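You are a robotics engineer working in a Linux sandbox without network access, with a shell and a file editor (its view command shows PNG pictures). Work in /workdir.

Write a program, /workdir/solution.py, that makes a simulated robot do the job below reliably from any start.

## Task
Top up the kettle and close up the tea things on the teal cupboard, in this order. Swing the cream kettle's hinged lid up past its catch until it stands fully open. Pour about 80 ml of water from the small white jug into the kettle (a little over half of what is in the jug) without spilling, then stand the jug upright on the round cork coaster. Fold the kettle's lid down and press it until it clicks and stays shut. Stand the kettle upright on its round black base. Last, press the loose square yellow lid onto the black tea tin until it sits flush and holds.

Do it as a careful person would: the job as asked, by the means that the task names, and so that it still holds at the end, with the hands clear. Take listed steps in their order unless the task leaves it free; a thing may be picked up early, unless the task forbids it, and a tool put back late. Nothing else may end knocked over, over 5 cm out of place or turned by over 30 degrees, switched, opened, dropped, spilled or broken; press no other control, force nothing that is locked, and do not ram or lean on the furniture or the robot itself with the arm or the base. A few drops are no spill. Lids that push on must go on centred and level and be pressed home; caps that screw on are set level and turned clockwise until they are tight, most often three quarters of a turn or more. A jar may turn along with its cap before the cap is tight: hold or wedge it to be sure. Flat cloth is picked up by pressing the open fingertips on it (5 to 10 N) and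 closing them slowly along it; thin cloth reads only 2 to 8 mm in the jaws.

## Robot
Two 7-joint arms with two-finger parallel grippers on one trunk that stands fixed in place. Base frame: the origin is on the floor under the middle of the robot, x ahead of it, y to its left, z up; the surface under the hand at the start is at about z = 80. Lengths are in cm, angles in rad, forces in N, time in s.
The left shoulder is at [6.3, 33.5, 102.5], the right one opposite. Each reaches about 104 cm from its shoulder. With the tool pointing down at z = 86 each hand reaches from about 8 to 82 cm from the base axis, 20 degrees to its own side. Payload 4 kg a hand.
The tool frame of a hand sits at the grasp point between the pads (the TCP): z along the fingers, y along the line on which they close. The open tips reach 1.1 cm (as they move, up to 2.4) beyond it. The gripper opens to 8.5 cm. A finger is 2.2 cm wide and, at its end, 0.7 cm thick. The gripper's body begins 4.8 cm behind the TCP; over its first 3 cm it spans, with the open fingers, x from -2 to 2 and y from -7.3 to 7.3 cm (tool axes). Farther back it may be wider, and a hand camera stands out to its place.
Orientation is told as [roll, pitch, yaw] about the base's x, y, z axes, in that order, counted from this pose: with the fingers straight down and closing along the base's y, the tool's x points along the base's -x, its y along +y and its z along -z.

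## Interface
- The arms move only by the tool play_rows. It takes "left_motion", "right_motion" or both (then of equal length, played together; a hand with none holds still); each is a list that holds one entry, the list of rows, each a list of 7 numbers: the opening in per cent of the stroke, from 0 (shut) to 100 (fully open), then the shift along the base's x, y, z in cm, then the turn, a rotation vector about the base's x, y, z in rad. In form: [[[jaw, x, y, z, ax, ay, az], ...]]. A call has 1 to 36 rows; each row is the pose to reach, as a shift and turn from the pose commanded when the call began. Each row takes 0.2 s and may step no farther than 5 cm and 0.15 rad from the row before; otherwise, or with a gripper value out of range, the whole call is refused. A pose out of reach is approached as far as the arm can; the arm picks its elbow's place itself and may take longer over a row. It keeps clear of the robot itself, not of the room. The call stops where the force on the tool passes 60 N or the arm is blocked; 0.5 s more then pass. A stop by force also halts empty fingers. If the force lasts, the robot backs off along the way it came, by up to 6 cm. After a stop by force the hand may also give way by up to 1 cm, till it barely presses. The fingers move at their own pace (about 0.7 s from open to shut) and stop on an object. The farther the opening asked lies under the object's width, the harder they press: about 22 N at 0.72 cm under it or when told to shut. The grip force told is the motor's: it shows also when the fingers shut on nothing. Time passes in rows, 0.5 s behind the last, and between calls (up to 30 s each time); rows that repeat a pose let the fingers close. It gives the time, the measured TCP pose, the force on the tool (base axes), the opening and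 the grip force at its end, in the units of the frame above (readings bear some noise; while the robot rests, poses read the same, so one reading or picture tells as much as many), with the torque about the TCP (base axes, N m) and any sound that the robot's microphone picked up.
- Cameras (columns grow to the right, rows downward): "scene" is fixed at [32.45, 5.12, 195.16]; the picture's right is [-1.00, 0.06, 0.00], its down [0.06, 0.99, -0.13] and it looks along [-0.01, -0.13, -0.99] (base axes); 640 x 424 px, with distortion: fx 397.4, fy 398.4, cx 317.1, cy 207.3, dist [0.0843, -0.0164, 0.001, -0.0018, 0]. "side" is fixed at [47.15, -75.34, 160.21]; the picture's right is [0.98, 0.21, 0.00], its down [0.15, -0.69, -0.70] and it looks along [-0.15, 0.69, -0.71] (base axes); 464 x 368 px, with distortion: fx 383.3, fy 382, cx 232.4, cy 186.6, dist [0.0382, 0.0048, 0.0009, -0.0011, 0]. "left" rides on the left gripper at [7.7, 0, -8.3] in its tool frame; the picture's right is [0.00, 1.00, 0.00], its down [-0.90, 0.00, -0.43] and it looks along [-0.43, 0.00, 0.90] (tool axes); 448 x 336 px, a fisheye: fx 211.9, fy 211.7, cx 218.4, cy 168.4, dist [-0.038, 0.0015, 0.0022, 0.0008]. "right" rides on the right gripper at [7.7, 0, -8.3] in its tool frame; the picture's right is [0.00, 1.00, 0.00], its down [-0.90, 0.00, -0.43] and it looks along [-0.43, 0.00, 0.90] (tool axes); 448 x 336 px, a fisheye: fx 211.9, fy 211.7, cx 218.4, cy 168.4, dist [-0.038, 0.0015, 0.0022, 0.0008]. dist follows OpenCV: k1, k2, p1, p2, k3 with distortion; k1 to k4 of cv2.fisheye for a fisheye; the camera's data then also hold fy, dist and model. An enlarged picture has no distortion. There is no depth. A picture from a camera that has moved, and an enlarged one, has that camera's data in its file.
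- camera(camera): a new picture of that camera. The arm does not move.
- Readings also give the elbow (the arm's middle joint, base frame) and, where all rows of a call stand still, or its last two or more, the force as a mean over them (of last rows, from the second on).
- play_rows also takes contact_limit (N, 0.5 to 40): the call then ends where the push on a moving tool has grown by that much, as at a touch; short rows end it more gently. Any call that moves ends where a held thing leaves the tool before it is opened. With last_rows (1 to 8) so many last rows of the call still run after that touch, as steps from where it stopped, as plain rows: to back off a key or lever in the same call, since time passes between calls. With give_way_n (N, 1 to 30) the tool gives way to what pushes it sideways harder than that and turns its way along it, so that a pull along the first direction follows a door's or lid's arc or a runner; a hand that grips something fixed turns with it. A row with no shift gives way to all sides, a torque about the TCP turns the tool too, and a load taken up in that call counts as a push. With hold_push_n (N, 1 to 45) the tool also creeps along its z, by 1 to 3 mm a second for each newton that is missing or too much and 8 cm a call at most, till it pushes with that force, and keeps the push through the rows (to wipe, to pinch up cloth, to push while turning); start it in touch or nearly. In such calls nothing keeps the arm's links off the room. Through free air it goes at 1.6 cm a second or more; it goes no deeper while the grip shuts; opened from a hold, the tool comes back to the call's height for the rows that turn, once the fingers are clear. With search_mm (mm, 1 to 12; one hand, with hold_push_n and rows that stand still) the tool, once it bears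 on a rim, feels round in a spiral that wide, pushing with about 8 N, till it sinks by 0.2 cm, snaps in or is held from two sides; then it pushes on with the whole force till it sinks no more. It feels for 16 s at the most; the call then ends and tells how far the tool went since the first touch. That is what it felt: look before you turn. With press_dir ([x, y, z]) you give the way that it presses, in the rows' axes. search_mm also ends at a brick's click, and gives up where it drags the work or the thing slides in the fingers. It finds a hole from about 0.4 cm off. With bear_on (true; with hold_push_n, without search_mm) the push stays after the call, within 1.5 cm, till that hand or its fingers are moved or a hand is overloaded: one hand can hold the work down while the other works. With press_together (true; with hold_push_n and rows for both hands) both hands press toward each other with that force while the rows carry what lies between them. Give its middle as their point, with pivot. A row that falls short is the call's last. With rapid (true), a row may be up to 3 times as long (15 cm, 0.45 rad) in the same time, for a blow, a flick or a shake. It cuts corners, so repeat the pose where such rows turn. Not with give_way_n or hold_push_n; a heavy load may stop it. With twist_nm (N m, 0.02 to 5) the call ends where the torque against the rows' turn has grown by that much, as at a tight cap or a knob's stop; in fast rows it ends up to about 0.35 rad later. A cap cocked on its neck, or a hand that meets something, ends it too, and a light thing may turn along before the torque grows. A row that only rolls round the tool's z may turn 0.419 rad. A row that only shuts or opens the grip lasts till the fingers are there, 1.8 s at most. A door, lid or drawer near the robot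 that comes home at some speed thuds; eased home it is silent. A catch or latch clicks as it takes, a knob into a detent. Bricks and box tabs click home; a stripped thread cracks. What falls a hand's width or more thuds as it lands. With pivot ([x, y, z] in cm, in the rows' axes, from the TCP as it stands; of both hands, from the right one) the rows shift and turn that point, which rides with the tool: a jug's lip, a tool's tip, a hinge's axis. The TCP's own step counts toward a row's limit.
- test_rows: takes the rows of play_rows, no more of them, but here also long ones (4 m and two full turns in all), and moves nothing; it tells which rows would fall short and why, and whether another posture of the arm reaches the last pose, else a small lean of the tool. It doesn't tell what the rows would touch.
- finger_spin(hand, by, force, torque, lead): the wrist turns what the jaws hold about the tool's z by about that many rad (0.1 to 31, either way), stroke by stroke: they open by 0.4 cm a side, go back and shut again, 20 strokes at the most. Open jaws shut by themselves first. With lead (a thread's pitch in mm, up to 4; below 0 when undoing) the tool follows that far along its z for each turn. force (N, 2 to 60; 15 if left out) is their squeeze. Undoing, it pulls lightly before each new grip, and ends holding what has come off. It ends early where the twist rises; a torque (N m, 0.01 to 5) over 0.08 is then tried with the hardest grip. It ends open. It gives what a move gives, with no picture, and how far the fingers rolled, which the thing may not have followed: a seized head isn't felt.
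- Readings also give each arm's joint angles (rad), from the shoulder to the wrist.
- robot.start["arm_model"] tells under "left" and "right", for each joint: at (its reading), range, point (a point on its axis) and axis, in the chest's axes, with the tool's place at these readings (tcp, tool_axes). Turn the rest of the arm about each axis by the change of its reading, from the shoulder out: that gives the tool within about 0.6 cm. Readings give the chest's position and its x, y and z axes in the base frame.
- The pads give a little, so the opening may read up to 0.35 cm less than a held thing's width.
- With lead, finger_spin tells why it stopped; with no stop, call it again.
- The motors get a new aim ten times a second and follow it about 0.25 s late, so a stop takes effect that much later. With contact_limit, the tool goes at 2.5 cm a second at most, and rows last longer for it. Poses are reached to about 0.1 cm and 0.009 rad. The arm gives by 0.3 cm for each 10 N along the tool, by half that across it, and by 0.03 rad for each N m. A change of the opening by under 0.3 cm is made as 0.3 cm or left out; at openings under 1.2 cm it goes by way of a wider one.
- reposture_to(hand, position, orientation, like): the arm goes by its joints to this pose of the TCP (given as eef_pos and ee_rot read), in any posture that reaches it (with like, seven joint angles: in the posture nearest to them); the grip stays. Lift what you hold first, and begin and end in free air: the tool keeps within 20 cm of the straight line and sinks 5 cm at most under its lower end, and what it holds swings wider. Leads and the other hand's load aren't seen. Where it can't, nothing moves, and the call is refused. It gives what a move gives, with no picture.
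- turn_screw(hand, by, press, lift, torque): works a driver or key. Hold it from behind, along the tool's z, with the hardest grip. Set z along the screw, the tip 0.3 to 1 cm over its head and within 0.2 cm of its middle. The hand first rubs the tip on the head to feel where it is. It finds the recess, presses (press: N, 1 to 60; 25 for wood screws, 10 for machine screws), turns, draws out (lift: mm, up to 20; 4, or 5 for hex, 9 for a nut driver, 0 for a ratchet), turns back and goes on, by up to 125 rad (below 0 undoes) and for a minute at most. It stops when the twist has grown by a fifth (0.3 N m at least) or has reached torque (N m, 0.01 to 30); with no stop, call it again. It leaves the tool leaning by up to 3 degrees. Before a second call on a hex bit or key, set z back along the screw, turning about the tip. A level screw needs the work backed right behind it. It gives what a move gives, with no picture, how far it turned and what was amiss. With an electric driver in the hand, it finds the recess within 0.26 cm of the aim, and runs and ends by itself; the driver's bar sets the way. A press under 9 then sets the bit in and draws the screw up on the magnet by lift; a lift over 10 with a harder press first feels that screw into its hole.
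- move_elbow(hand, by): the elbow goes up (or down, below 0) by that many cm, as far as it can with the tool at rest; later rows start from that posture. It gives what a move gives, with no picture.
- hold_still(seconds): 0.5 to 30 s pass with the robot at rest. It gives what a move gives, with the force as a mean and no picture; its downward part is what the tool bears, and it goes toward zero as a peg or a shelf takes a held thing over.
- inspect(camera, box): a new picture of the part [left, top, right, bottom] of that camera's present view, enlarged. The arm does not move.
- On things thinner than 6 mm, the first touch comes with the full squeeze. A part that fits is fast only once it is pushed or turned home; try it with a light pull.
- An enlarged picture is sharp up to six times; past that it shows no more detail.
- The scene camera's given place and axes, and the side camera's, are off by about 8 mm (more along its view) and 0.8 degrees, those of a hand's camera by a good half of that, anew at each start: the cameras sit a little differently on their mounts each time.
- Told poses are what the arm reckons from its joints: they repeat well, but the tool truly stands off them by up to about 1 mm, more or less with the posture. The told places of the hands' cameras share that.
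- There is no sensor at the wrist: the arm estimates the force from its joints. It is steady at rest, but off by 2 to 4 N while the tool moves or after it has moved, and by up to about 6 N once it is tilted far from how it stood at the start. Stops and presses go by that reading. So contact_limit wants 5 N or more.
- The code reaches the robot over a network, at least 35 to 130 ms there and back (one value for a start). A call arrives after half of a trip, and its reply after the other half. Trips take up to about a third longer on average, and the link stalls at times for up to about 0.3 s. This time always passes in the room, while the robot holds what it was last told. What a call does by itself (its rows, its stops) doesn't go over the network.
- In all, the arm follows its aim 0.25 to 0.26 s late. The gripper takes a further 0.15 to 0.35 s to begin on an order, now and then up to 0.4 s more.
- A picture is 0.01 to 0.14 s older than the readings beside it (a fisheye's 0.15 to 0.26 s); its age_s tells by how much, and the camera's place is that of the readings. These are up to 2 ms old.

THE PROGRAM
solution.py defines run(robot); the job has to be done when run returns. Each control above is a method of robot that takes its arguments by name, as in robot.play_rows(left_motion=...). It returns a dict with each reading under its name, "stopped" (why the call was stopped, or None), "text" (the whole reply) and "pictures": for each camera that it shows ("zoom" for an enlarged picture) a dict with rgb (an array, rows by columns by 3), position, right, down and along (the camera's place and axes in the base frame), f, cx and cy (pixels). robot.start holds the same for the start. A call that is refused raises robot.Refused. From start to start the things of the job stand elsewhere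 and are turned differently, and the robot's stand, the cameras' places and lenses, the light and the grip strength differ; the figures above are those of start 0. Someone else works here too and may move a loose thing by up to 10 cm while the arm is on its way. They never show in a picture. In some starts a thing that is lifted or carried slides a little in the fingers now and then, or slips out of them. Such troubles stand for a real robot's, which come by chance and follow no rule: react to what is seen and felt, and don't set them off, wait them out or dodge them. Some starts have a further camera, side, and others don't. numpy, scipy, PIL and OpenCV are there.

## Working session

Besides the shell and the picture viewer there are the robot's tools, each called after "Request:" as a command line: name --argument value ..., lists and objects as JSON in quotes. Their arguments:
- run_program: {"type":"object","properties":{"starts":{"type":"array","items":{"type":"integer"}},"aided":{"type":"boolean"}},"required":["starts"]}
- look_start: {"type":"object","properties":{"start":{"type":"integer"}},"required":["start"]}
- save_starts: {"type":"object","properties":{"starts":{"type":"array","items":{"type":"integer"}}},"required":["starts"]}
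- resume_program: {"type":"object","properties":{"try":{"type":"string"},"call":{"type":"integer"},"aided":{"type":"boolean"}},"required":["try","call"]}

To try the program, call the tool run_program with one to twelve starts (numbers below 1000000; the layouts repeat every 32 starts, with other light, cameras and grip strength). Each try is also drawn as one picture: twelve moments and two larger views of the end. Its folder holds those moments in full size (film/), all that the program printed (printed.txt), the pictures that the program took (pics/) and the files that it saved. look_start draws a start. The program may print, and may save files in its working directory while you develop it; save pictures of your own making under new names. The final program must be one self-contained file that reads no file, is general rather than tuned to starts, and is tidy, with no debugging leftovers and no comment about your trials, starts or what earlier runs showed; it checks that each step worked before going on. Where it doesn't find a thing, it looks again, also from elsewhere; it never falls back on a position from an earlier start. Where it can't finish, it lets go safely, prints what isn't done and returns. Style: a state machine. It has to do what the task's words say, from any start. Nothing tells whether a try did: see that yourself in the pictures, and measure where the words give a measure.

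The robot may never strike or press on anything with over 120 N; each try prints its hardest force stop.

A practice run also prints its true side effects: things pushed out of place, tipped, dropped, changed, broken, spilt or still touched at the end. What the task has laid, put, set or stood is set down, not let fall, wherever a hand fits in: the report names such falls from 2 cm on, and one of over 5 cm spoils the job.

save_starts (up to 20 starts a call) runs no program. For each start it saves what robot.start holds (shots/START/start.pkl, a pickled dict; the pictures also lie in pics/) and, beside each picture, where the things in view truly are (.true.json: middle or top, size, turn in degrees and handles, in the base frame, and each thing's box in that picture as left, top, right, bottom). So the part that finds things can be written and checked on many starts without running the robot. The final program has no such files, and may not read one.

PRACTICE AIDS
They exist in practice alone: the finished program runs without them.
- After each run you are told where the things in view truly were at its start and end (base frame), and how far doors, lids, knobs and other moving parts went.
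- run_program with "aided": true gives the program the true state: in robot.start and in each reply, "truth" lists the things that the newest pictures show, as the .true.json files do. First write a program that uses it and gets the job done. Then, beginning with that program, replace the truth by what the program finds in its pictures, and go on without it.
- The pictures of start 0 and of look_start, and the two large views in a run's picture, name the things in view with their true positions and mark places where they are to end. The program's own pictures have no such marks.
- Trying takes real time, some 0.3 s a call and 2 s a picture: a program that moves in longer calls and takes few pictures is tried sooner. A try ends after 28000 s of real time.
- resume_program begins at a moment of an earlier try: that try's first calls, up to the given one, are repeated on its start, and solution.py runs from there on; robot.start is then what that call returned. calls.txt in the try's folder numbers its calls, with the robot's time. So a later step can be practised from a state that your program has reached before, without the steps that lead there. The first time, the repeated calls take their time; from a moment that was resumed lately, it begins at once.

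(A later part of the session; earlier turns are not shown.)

View /workdir/v/a.png

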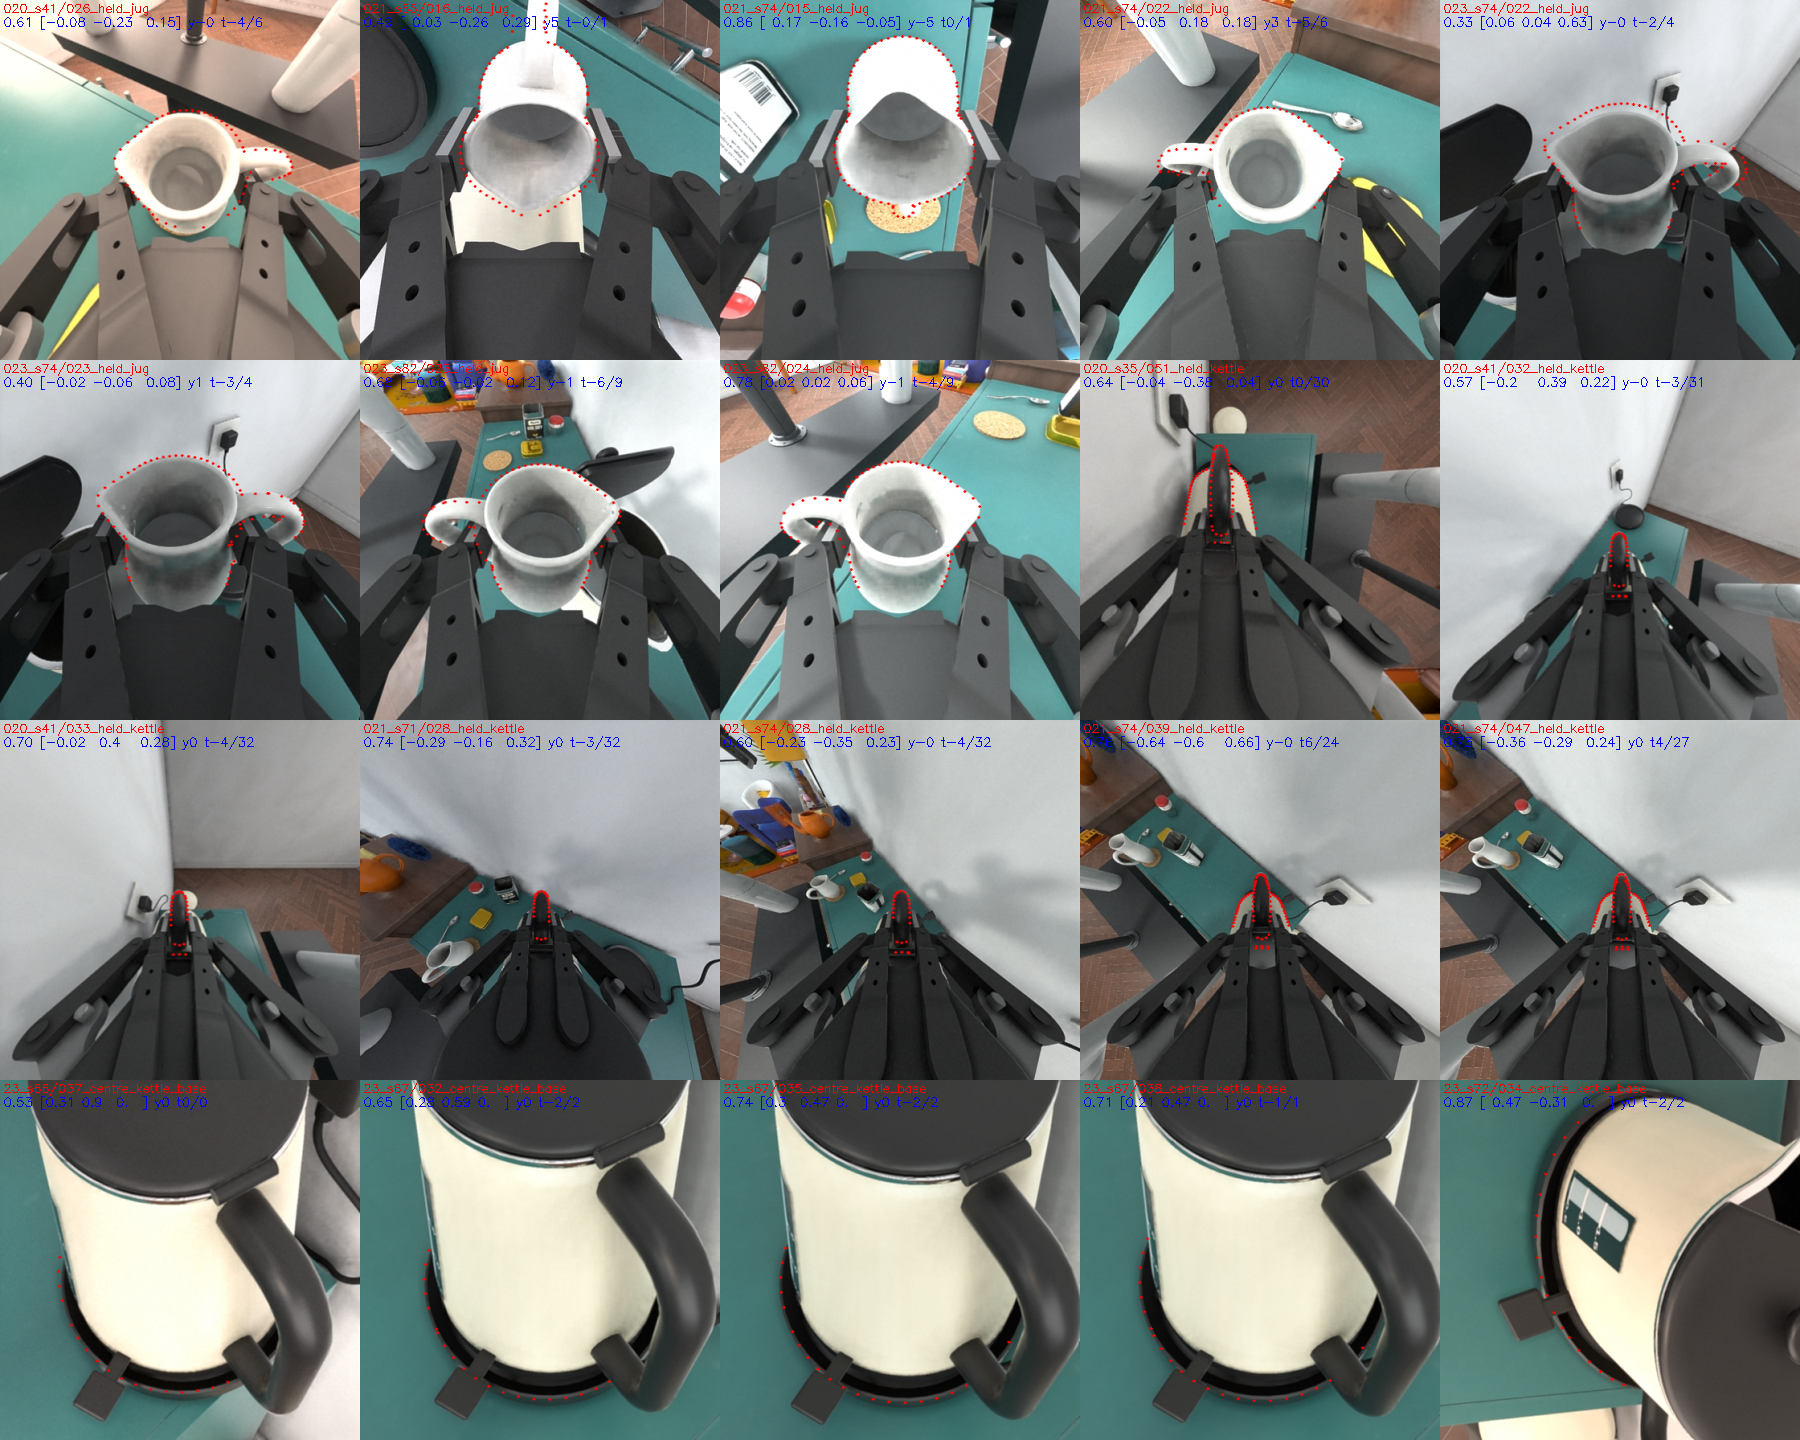

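```bash
cd /workdir; ls; ls src dev; wc -l src/*; cat build.sh; cat src/a_geometry.py
```

```text
__pycache__
build.sh
dev
grid.py
last.sh
mont.py
pics
runs
shots
solution.py
src
start0
t.py
tab.py
v
dev:
__pycache__
aided.py
cal.py
cord.py
dbg1.py
dbg2.py
dbg3.py
dbg4.py
fake.py
fit.py
ikfit.py
lib.py
meas.py
plan_test.py
plan_test2.py
plan_test3.py
prof.py
run_aided.py
show.py
stats1.py
t_meas.py
t_mount.py
t_one.py
t_over.py
t_shape.py
vt.py
x1.py
x2.py
x3.py
x4.py

src:
a_geometry.py
b_planner.py
c_options.py
d_controls.py
e_vision.py
e_water.py
f_eyes.py
g_choices.py
h_job.py
  117 src/a_geometry.py
  257 src/b_planner.py
  126 src/c_options.py
   98 src/d_controls.py
  269 src/e_vision.py
   22 src/e_water.py
   91 src/f_eyes.py
  166 src/g_choices.py
  329 src/h_job.py
 1475 total
#!/bin/bash
# build.sh [dev files...] : concatenates the sources, then any development add-ons
cd /workdir; cat src/[a-z]_*.py "$@" > solution.py; python -m py_compile solution.py && wc -l solution.py
"""Top up the kettle and close up the tea things.

Lengths are in cm and angles in rad. A pose is a 4 x 4 matrix in the robot's base frame. A thing's own
frame stands in the middle of its foot, with z up and x toward its handle.
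"""
import re
from collections import Counter, namedtuple
from contextlib import contextmanager
from itertools import islice, product

import cv2
import numpy as np
from scipy.interpolate import CubicSpline
from scipy.ndimage import gaussian_filter1d
from scipy.spatial.transform import Rotation

TABLE, CUPBOARD_DEPTH = 80.0, 43.8
SIDES = {"left": 1, "right": -1}
OTHER = {"left": "right", "right": "left"}
FINGERS_DOWN = np.diag([-1.0, 1.0, -1.0])


class Trouble(Exception):
    """A step did not work out."""


class NoWay(Trouble):
    """The arms cannot do a step as things stand."""


# ----------------------------------------------------------------------------- geometry

def rigid(rotation, position):
    pose = np.eye(4)
    pose[:3, :3], pose[:3, 3] = rotation, position
    return pose


def shift(x=0.0, y=0.0, z=0.0):
    return rigid(np.eye(3), (x, y, z))


def turn(x=0.0, y=0.0, z=0.0, about=(0.0, 0.0, 0.0)):
    """The turn by the rotation vector (x, y, z) about a point."""
    rotation = Rotation.from_rotvec([x, y, z]).as_matrix()
    return rigid(rotation, np.asarray(about) - rotation @ about)


def standing(x, y, yaw=0.0, z=TABLE):
    return shift(x, y, z) @ turn(z=yaw)


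def inverse(pose):
    return np.linalg.inv(pose)


def apply(pose, points):
    return np.asarray(points, float) @ np.swapaxes(pose[..., :3, :3], -1, -2) + (
        pose[..., None, :3, 3] if pose.ndim > 2 else pose[:3, 3])


def unit(vectors):
    return vectors / (np.linalg.norm(vectors, axis=-1, keepdims=True) + 1e-12)


def circle(count):
    return np.arange(count) * 2 * np.pi / count


def yaw_of(pose):
    return np.arctan2(pose[1, 0], pose[0, 0])


def tilt_of(pose):
    return np.arccos(np.clip(abs(pose[2, 2]), 0, 1))


def rotation_between(first, second):
    return Rotation.from_matrix(second[..., :3, :3] @ np.swapaxes(first[..., :3, :3], -1, -2)).as_rotvec()


def apart(first, second):
    """Distance and angle between two poses."""
    return (np.linalg.norm(first[..., :3, 3] - second[..., :3, 3], axis=-1),
            np.linalg.norm(rotation_between(first, second), axis=-1))


def blend(first, second, part):
    """The pose that lies that part of the way from the first to the second."""
    return rigid(turn(*part * rotation_between(first, second))[:3, :3] @ first[:3, :3],
                 first[:3, 3] + part * (second[:3, 3] - first[:3, 3]))


def tool_at(point, camera_side, lean=(0.0, 0.0), beyond=0.0):
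    """The tool with its camera toward an azimuth, its wrist tipped along x and y, and point beyond its TCP."""
    upright = turn(z=camera_side + np.pi) @ rigid(FINGERS_DOWN, 0)
    return shift(*point) @ turn(-lean[1], lean[0]) @ upright @ shift(z=-beyond)


def steps_along(poses, length, angle, eased=False):
    """The poses after the first on the way through all of them, at most a length and an angle apart."""
    poses = np.asarray(poses)
    turns = rotation_between(poses[:-1], poses[1:])
    moves = np.diff(poses[:, :3, 3], axis=0)
    spans = np.maximum(np.linalg.norm(moves, axis=1) / length, np.linalg.norm(turns, axis=1) / angle) + 1e-9
    pace = np.ones(max(1, int(np.ceil(spans.sum()))))
    if eased:
        pace = np.r_[0.3, 0.7, pace[2:], 0.7, 0.3]
    where = np.interp(np.cumsum(pace) / pace.sum() * spans.sum(), np.r_[0, np.cumsum(spans)], np.arange(len(poses)))
    index = np.minimum(where.astype(int), len(spans) - 1)
    part = (where - index)[:, None]
    steps = poses[index]
    steps[:, :3, :3] = Rotation.from_rotvec(turns[index] * part).as_matrix() @ steps[:, :3, :3]
    steps[:, :3, 3] += moves[index] * part
    return steps
```

```bash
cd /workdir; cat src/e_vision.py
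```

```text
# ----------------------------------------------------------------------------- how the things look

# Weights on the logarithms of red, green and blue that make a material stand out from what is round it.
DARK, LIGHT, GREY, CORK, YELLOW = (0.8, -1.6, 0), (0.6, 0, 0.4), (1.1, -1.25, 0), (0.7, 0, -0.7), (0.4, 0.4, -0.8)
Part = namedtuple("Part", "rings points normals tone")


def solid(rings, tone=None):
    """A surface through rings of points, capped at both ends. One without a tone only hides things."""
    rings = np.asarray(rings, float)
    caps = [(ring + ring.mean(axis=0))[None] / 2 for ring in rings[[0, -1]]]
    points = np.repeat(np.concatenate([caps[0], rings, caps[1]]), 2, axis=0)[1:-1]
    normals = np.cross(np.roll(points, -1, axis=1) - np.roll(points, 1, axis=1), np.gradient(points, axis=0))
    return Part(rings, points[1:-1], unit(normals)[1:-1], tone)


def round_rings(profile, beak=((0, 1), (0, 0)), beak_width=1.0, chord=-99.0):
    """Rings of the given heights and radii, drawn out to a beak or cut off by a chord on the side of -x."""
    angles = circle(48)
    bulge = np.maximum(0, 1 - np.hypot(angles - np.pi, 0.1) / beak_width) ** 2 / (1 - 0.1 / beak_width) ** 2
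    return np.array([np.c_[np.maximum(chord, radii * np.cos(angles)), radii * np.sin(angles), np.full(48, height)]
                     for height, radius in profile for radii in [radius + np.interp(height, *beak) * bulge]])


def square_rings(profile, straight):
    """Rings of the given heights and half widths, with straight sides of a half length and round corners."""
    ways = np.c_[np.cos(circle(64)), np.sin(circle(64))]
    rings = []
    for height, half in profile:
        square = half * ways / abs(ways).max(axis=1, keepdims=True)
        core = square.clip(-straight, straight)
        rings.append(np.c_[core + (half - straight) * unit(square - core), np.full(64, height)])
    return np.array(rings)


def tube_rings(path, half_width, half_thickness):
    """Oval rings along a smooth curve through points (x, z)."""
    path = CubicSpline(np.arange(len(path)), path)(np.linspace(0, len(path) - 1, 3 * len(path) - 2))
    centres = np.insert(path, 1, 0, axis=1)
    across = np.cross(unit(np.gradient(centres, axis=0)), (0, 1, 0))
    angles = circle(12)[:, None]
    return centres[:, None] + half_width * np.cos(angles) * (0, 1, 0) + half_thickness * np.sin(angles) * across[:, None]


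JUG_PROFILE = ((0, 2.68), (1.25, 3.13), (2.25, 3.44), (3.0, 3.68), (3.75, 3.77), (4.5, 3.7), (5.4, 3.52), (6.25, 3.32),
               (7.25, 3.11), (8.25, 2.98), (9.0, 3.01), (9.95, 3.13), (10.13, 3.04))
KETTLE_LID = round_rings([(19.2, 5.1), (19.8, 5.83), (20.07, 5.83), (20.42, 4.6), (20.7, 2.0)], chord=-4.3)
KETTLE_PARTS = [
    solid(round_rings([(height, np.interp(height, (1.6, 7.6, 19.7), (7.92, 7.38, 5.98))) for height in np.linspace(1.6, 19.7, 16)],
                      ((15.5, 19.7), (0, 2.18)), 0.67), LIGHT),
    solid(round_rings([(19.3, 5.58), (19.32, 5.58)], ((0, 1), (2.1, 2.1)), 0.66), DARK),
    solid(tube_rings([(6.8, 17.8), (8.7, 18.0), (10.55, 17.6), (11.7, 16.2), (12.1, 13), (12.3, 9.5), (12.1, 6.3),
                      (11.0, 4.9), (9.7, 4.45), (8.0, 4.2)], 1.13, 1.28), DARK)]
SHAPES = {
    "kettle": KETTLE_PARTS + [solid(KETTLE_LID[1:], DARK)],
    "open kettle": KETTLE_PARTS + [solid(apply(turn(y=LID_SWING, about=HINGE), KETTLE_LID), DARK)],
    "jug": [solid(round_rings(JUG_PROFILE, ((7.5, 10), (0, 0.85)), 0.74), LIGHT),
            solid(tube_rings([(3.23, 8.19), (5.0, 8.89), (6.57, 7.97), (7.07, 6.3), (6.21, 4.59), (4.99, 3.39), (3.72, 2.73)],
                             0.68, 0.48), LIGHT)],
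    "coaster": [solid(round_rings([(0.13, 5.0), (0.6, 5.0)]), CORK)],
    "base": [solid(round_rings([(0.3, 9.05), (2.3, 8.93)]), GREY)],
    "lid": [solid(square_rings([(0.05, 3.96), (0.75, 3.96), (0.77, 3.83), (1.53, 3.83), (1.76, 3.64)], 2.34), YELLOW)],
    "tin": [solid(square_rings([(11.23, 3.57), (11.25, 3.57)], 2.14), DARK), solid(square_rings([(0, 3.7), (9.5, 3.7)], 2.2))],
    "plug": [solid(apply(turn(y=-np.pi / 2), square_rings([(0.8, 2.2), (2.8, 2.2)], 1.5)), DARK)],
}
SHAPES["held jug"] = SHAPES["jug"] + [solid(round_rings([(9.75, 2.72), (9.77, 2.72)], ((0, 1), (0.7, 0.7)), 0.74), DARK)]
# The pale strips on the open fingers' sides, in the tool frame.
PADS = [solid([[(x, side * 4.73 + y, z) for y, z in np.r_[
    np.linspace((0.255, -2.5), (0.255, 0.2), 20), np.linspace((-0.255, 0.2), (-0.255, -2.5), 20),
    np.linspace((-0.2, -2.57), (0.2, -2.57), 8)]] for x in (1.099, 1.1)], LIGHT) for side in (-1, 1)]


def hand_outline(gap):
    """Convex pieces that cover the fingers and the palm in the tool frame, each as its corners."""
    tip, knuckle = 2.4 - 1.3 * (gap / 8.5) ** 2, 6.0 + 1.3 * gap / 8.5
    sections = [(tip, 1.15, gap / 2, gap / 2 + 0.8), (tip - 3.7, 1.15, gap / 2, gap / 2 + 1.4),
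                (tip - 4.6, 1.5, gap / 2 - 0.3, knuckle), (-8.5, 2.0, 1.0, knuckle)]
    corners = [[(x, y, z) for x in (-half, half) for y in (inner, outer)] for z, half, inner, outer in sections]
    pieces = [np.array(near + far) * (1, side, 1) for near, far in zip(corners, corners[1:]) for side in (-1, 1)]
    return pieces + [np.array([(x, y, z) for x, z in ((2, -4.8), (-2, -4.8), (3.8, -9), (-2, -9)) for y in (-3.5, 3.5)])]


def robot_pieces(planner, hand, tool, gap):
    """Convex pieces that cover the fingers of a hand and the whole other arm."""
    ball = unit(np.array([way for way in product((-1, 0, 1), repeat=3) if any(way)], float))
    return ([apply(tool, corners) for corners in hand_outline(gap)]
            + [centre + 1.15 * radius * ball for centre, radius in zip(*planner.body(OTHER[hand]))])


def pieces_of(shape, pose):
    """A shape as convex pieces, each with its tone."""
    return [(apply(pose, part.rings[index:index + 2].reshape(-1, 3)), part.tone)
            for part in shape for index in range(len(part.rings) - 1)]


# ----------------------------------------------------------------------------- pictures

CAMERA_MOUNT = rigid(np.array([[0, 1, 0], [-0.9024, 0, -0.4309], [-0.4309, 0, 0.9024]]).T, (7.7, 0, -8.4))
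PAD_BOXES = ((90, 180, 170, 290), (265, 180, 345, 290))
FISHEYE_RADIUS = 215


class View:
    """A picture, the pose of its camera, and convex pieces of the robot that hide things in it."""

    def __init__(self, picture, pose, blockers=()):
        self.pose, self.eye, self.blockers = pose, pose[:3, 3], [(piece, None) for piece in blockers]
        self.focal, self.centre = picture["f"], np.array([picture["cx"], picture["cy"]])
        self.fisheye = picture.get("dist")
        self.size = np.array(picture["rgb"].shape[1::-1])
        self.logs = cv2.GaussianBlur(np.log(picture["rgb"] + np.float32(12)), (0, 0), 0.8)

    def project(self, points):
        local = (points - self.eye) @ self.pose[:3, :3]
        if self.fisheye is None:
            return local[..., :2] / np.maximum(local[..., 2:], 1e-2) * self.focal + self.centre
        angle = np.arctan2(np.linalg.norm(local[..., :2], axis=-1), local[..., 2])[..., None]
        bent = angle * np.polyval(np.r_[self.fisheye[::-1], 1], angle ** 2)
        return unit(local[..., :2]) * bent * self.focal + self.centre

    def colours(self, pixels):
        """The logarithms of the colours at a table of pixels."""
        return cv2.remap(self.logs, pixels.astype(np.float32), None, cv2.INTER_LINEAR, borderMode=cv2.BORDER_REPLICATE)

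    def cover(self, pixels, pieces):
        """The distance and the tone of the nearest piece at each pixel."""
        pieces = [(np.linalg.norm(corners.mean(axis=0) - self.eye), corners, tone) for corners, tone in pieces + self.blockers
                  if ((corners - self.eye) @ self.pose[:3, 2]).mean() > 1]
        pieces.sort(key=lambda piece: -piece[0])
        labels = np.full(self.size[::-1], len(pieces), np.int32)
        for index, (_, corners, _) in enumerate(pieces):
            cv2.fillConvexPoly(labels, cv2.convexHull(self.project(corners).clip(-9999, 9999).round().astype(np.int32)), index)
        columns, rows = np.moveaxis(pixels.clip(0, self.size - 1).round().astype(int), -1, 0)
        table = np.array([(depth + 1.5, *tone) if tone else (depth, 0, 0, 0) for depth, _, tone in pieces] + [(np.inf, 0, 0, 0)])
        return table[labels[rows, columns], 0], table[labels[rows, columns], 1:]

    def frames(self, pixels):
        inside = ((pixels > 3) & (pixels < self.size - 4)).all(axis=-1)
        return inside if self.fisheye is None else inside & (np.linalg.norm(pixels - self.centre, axis=-1) < FISHEYE_RADIUS)

    def outline(self, shape, pose, others=()):
        """The points on a shape's outline that can be seen, their outward normals and their tones."""
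        eye, found = apply(inverse(pose), self.eye), []
        for part in shape:
            facing = (part.normals * (eye - part.points)).sum(axis=-1, keepdims=True)
            table = np.concatenate([part.points, part.normals, facing], axis=-1)
            for first, second in ((table[:-1], table[1:]), (table[1::2], np.roll(table[1::2], 1, axis=1))) if part.tone else ():
                crossing = first[..., 6] * second[..., 6] < 0
                first, second = first[crossing], second[crossing]
                between = first + (second - first) * first[:, 6:] / (first[:, 6:] - second[:, 6:])
                found.append(np.c_[between[:, :3], unit(between[:, 3:6]), np.tile(part.tone, (len(between), 1))])
        points, normals, tones = np.hsplit(np.vstack(found), 3)
        distances = np.linalg.norm(points - eye, axis=1)
        margins = (0.08 + 2 * distances / self.focal)[:, None] * normals
        pixels = self.project(apply(pose, [points + margins, points - margins]))
        depths, (outer, inner) = self.cover(pixels, pieces_of(shape, pose) + list(others))
        seen = np.flatnonzero(self.frames(pixels[0]) & (depths[0] > distances) & (outer != tones).any(axis=1)
                              & ((inner == tones).all(axis=1) | np.isinf(depths[1])))
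        cells = np.c_[unit(points - eye) * np.linalg.norm(points.mean(axis=0) - eye) / (0.06 * np.ptp(points, axis=0).max() ** 0.6), tones][seen].round()
        seen = seen[np.unique(cells, axis=0, return_index=True)[1]]
        return points[seen], normals[seen], tones[seen]

    def contrast(self, outline, poses, width):
        """For each pose, how many points of an outline have their tone inside and another outside."""
        points, normals, tones = outline
        if not len(points):
            return np.zeros(len(poses))
        inner, outer = (self.colours(self.project(apply(poses, points + side * width * normals))) for side in (-1, 1))
        return (((inner - outer) * tones).sum(axis=-1) / 0.4).clip(-0.5, 1).sum(axis=1)

    def edges(self, outline, pose, reach):
        """The edge within reach of each point of an outline: its pixel, its normal in cm per pixel, its strength."""
        points, normals, tones = outline
        pixels = self.project(apply(pose, points))
        out = (self.project(apply(pose, points + 0.01 * normals)) - pixels) / 0.01
        along = unit(self.project(apply(pose, points + 0.01 * unit(np.cross(normals, points - apply(inverse(pose), self.eye))))) - pixels)
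        out -= along * (out * along).sum(axis=1, keepdims=True)
        scale = np.linalg.norm(out, axis=1, keepdims=True)
        pitch = np.maximum(reach * scale / 10, 0.4)
        step = unit(out) * pitch
        line = pixels[:, None] + np.arange(-14, 15)[:, None] * step[:, None]
        profile = (sum(self.colours(line + side * along[:, None]) for side in (-1.5, 0, 1.5)) * tones[:, None]).sum(axis=-1)
        fall = -gaussian_filter1d(profile, 1.5, order=1)[:, 3:-3] * np.hypot(1.25, 1.2 / pitch)
        peaks = (fall[:, 1:-1] >= fall[:, :-2]) & (fall[:, 1:-1] > fall[:, 2:])
        best = (peaks * np.minimum(fall[:, 1:-1], 0.5) * np.hanning(35)[7:-7]).argmax(axis=1)
        before, peak, after = np.take_along_axis(fall, best[:, None] + np.arange(3), axis=1).T
        found = (peak >= before) & (peak > after)
        where = best - 10 + 0.5 * (before - after) / np.where(found, before + after - 2 * peak, np.inf)
        return pixels + where[:, None] * step, unit(out) / scale, peak * found


Fit = namedtuple("Fit", "pose support count")


def moved(pose, frame, change):
    """A pose after shifts and turns (six numbers, or rows of them) in another frame."""
    change = np.asarray(change, float)
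    motion = np.tile(np.eye(4), change.shape[:-1] + (1, 1))
    motion[..., :3, :3], motion[..., :3, 3] = Rotation.from_rotvec(change[..., 3:]).as_matrix(), change[..., :3]
    return frame @ motion @ inverse(frame) @ pose


def best_pose(views, shape, guess, poses, width, others=()):
    """Of poses near a guess, the one whose outline stands out best, and how well it does."""
    outlines = [view.outline(shape, guess, others) for view in views]
    scores = sum(view.contrast(outline, poses, width) for view, outline in zip(views, outlines))
    return poses[scores.argmax()], scores.max() / (sum(len(outline[0]) for outline in outlines) + 20)


def fit(views, shape, guess, frame, leeway, others=(), start=None, reaches=(0.6, 0.35, 0.2, 0.12), weight=0.1):
    """Move a shape, by about its leeway along and round the axes of a frame, until its outline lies on edges."""
    pose = guess if start is None else start
    motion = inverse(frame) @ pose @ inverse(guess) @ frame
    leeway = np.array(leeway) + 1e-9
    change = (np.r_[motion[:3, 3], rotation_between(np.eye(4), motion)] / leeway).clip(-9, 9)
    for reach in reaches:
        outlines = [(view, view.outline(shape, pose, others)) for view in views]
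        found = [(view, outline[0], *view.edges(outline, pose, reach)) for view, outline in outlines if len(outline[0])]
        if not found:
            return Fit(pose, 0.0, 0)
        trust = np.concatenate([(strength / 0.2 - 0.3).clip(0, 1) for *_, strength in found])
        spread = np.concatenate([np.hypot(reach / 2.5, 0.5 * np.linalg.norm(normals, axis=1)) for *_, normals, _ in found])
        for _ in range(5):
            poses = moved(guess, frame, (change + np.r_[np.zeros((1, 6)), 0.01 * np.eye(6)]) * leeway)
            errors = np.hstack([((view.project(apply(poses, points)) - pixels) * normals).sum(axis=-1)
                                for view, points, pixels, normals, _ in found]) / spread
            slopes, weights = (errors[1:] - errors[0]) / 0.01, weight * trust / (1 + errors[0] ** 2) ** 2
            change = change - np.linalg.solve(slopes * weights @ slopes.T + np.eye(6), slopes * weights @ errors[0] + change)
        pose = moved(guess, frame, change * leeway)
    return Fit(pose, (trust * (abs(errors[0]) < 2)).mean(), len(trust))


def grid(*spans):
    """All combinations of six changes, each given as its extent to either side and its step."""
    return np.array(list(product(*(np.arange(-round(extent / step), round(extent / step) + 0.5) * step for extent, step in spans))))


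STILL = (0, 1)


def locate(views, shape, guess, others, loose=False):
    """Fit a thing that stands near a guess. A loose one may also be higher, lower or tilted."""
    top = shift(z=shape[0].rings[..., 2].max())
    grids = [(0.4, grid((2.4, 0.4), (2.4, 0.4), STILL, STILL, STILL, (0.3, 0.1))),
             (0.2, grid((0.6, 0.2), (0.6, 0.2), STILL, STILL, STILL, (0.2, 0.04)))]
    if loose:
        grids.insert(1, (0.4, grid((0.8, 0.4), (0.8, 0.4), STILL, (0.16, 0.04), (0.16, 0.04), STILL)))
    start = guess
    for width, changes in grids:
        start, _ = best_pose(views, shape, start, moved(start, shift(*(start @ top)[:3, 3]), changes), width, others)
    leeway = (2, 2, 0.5, 0.07, 0.07, 0.3) if loose else (2, 2, 0, 0, 0, 0.3)
    return fit(views, shape, guess, shift(*(guess @ top)[:3, 3]), leeway, others, start, (0.5, 0.35, 0.2, 0.12))


def locate_held(views, shape, guess, tool, swivel, rock):
    """Fit a thing that may have slid along the pads, swivelled between them and rocked, by about those angles."""
    changes = grid((0.9, 0.3), STILL, (0.9, 0.3), (1.6 * rock, 0.05), (1.6 * swivel, 0.05), (1.6 * rock, 0.05))
    start, _ = best_pose(views, shape, guess, moved(guess, tool, changes), 0.25)
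    return fit(views, shape, guess, tool, (0.4, 0.15, 0.4, rock, swivel, rock), (), start, (0.4, 0.3, 0.2, 0.12))


def fit_mount(views, tool, mount):
    """The camera's pose on the tool, from pictures of the open fingers."""
    camera = tool @ mount
    start, _ = best_pose(views, PADS, tool, moved(tool, camera, grid(*[(1.3, 0.1)] * 3, *[STILL] * 3)), 0.1)
    seen = fit(views, PADS, tool, camera, [0.5] * 3 + [0.008] * 3, (), start, (0.25, 0.15, 0.08, 0.04, 0.03, 0.03), 1.0)
    return inverse(seen.pose) @ camera if seen.support > 0.4 else mount
```

```bash
cd /workdir; cat src/e_water.py src/f_eyes.py
```

```text
# ----------------------------------------------------------------------------- the water in the jug

JUG_WALL, JUG_FLOOR, JUG_SILL = 0.3, 0.5, (-3.7, 9.9)


def inner_radius(height):
    return np.interp(height, *np.transpose(JUG_PROFILE)) - JUG_WALL


def volume_under(point, tilt):
    """The ml that the tilted jug holds under the level plane through a point (x, z) of it."""
    heights = np.linspace(JUG_FLOOR, 10, 400)
    radii = inner_radius(heights)
    edge = np.clip((point[0] + (point[1] - heights) / np.tan(max(tilt, 1e-6))) / radii, -1, 1)
    return (radii ** 2 * (np.arccos(-edge) + edge * np.sqrt(1 - edge ** 2))).mean() * (10 - JUG_FLOOR)


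def tilt_that_keeps(volume):
    tilts = np.linspace(np.pi / 2, 0.5, 60)
    return np.interp(volume, [volume_under(JUG_SILL, tilt) for tilt in tilts], tilts)


# ----------------------------------------------------------------------------- looking

# For each thing: the point to look at, the radius round it that has to be seen, and from how far.
SIGHTS = {"kettle": ((2.5, 0, 18), 13.5, 28), "jug": ((1.8, 0, 7), 7.5, 23), "coaster": ((0, 0, 0.6), 7, 25),
          "base": ((0, 0, 2), 11, 28), "tin": ((0, 0, 11), 6.5, 19), "lid": ((0, 0, 1.5), 7, 20)}
FROM_ABOVE, ASLANT = ((0, 0), (0.2, 0.6), (0.4, 1.8), (0.6, 4)), ((0.65, 0), (0.5, 1))


class Eyes:
    """Finds and measures the things with the hands' cameras."""

    def __init__(self, world, planner, controls):
        self.world, self.planner, self.controls = world, planner, controls
        self.mounts = {hand: CAMERA_MOUNT for hand in SIDES}
        self.lenses = {}

    def view(self, hand, picture):
        spheres = hand_spheres(self.controls.gap(hand))[:10]
        centres, radii = self.planner.body(OTHER[hand])
        tool = self.controls.pose(hand)
        blockers = np.vstack([np.c_[apply(tool, spheres[:, :3]), spheres[:, 3] * 1.25], np.c_[centres, radii]])
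        return View(picture, tool @ self.mounts[hand], blockers)

    def picture(self, hand):
        self.lenses[hand] = self.controls.call("camera", camera=hand)["pictures"][hand]
        return self.view(hand, self.lenses[hand])

    def enlarge(self, hand, box):
        return self.view(hand, self.controls.call("inspect", camera=hand, box=[int(edge) for edge in box])["pictures"]["zoom"])

    def close_up(self, hand, point, radius):
        """An enlarged picture of a ball round a point."""
        whole = self.view(hand, self.lenses[hand])
        sight = apply(inverse(whole.pose), point)
        reach = whole.focal * np.arcsin(min(0.9, radius / np.linalg.norm(sight))) * 1.08
        middle, size = whole.project(np.asarray(point)), np.array(whole.rgb.shape[1::-1])
        low = np.clip(middle - reach, 0, size - 40)
        return self.enlarge(hand, np.r_[low, np.clip(middle + reach, low + 40, size)])

    def calibrate(self, hand):
        """Find how the camera sits on its mount from where it sees the pads of the open fingers."""
        views = [self.enlarge(hand, box) for box in PAD_BOXES]
        self.mounts[hand] = fit_mount(views, self.controls.pose(hand), self.mounts[hand])

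    def survey(self):
        """Look over the whole top from four places and note where everything stands. The hands end parked."""
        views = []
        for hand in SIDES:
            self.controls.park(hand)
        for hand in SIDES:
            if hand not in self.lenses:
                self.calibrate(hand)
            self.controls.travel(hand, overview_options(hand, 10))
            views.append(self.picture(hand))
            self.controls.park(hand)
            views.append(self.picture(hand))
        self.take_stock(views)

    def confirm(self, name, hand):
        """Measure a thing from where the hand is."""
        point, radius, _ = SIGHTS[name]
        view = self.close_up(hand, apply(self.world.poses[name], point), radius)
        self.world.poses[name] = self.measure(name, view, self.world.poses[name])
        return self.world.poses[name]

    def study(self, name, hand=None, slants=FROM_ABOVE):
        """Go where a thing is seen well and measure it. Gives the hand that looked."""
        point, radius, distance = SIGHTS[name]
        point = apply(self.world.poses[name], point)
        outline = point + 0.6 * radius * np.c_[np.cos(circle(6)), np.sin(circle(6)), np.zeros(6)]
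        options = [option._replace(cost=option.cost + 12 * self.world.hidden(
            apply(option.poses[0], CAMERA_MOUNT[:3, 3]), outline, [name])) for option in look_options(point, distance, slants)]
        route = self.planner.insist(lambda: cheapest_first(
            route for hand in ([hand] if hand else SIDES)
            for route in self.planner.routes(hand, options, 8.5, tight=1.5, keep=40, tries=5)), f"look at the {name}")
        self.controls.openings[route.hand] = 8.5
        self.controls.move(route.hand, route.way, BRISK, rest=2)
        self.confirm(name, route.hand)
        return route.hand

    def hold_on(self, name, hand, hold):
        """The tool's pose in the frame of the thing that it holds."""
        tool = self.controls.pose(hand)
        point, radius = HELD_SIGHTS[name]
        view = self.close_up(hand, apply(tool @ inverse(hold), point), radius)
        return inverse(self.measure(name, view, tool @ inverse(hold), held=True)) @ tool


HELD_SIGHTS = {"kettle": ((2, 0, 20), 10), "jug": ((0, 0, 8.5), 5.5), "lid": ((0, 0, 1.5), 6)}
```

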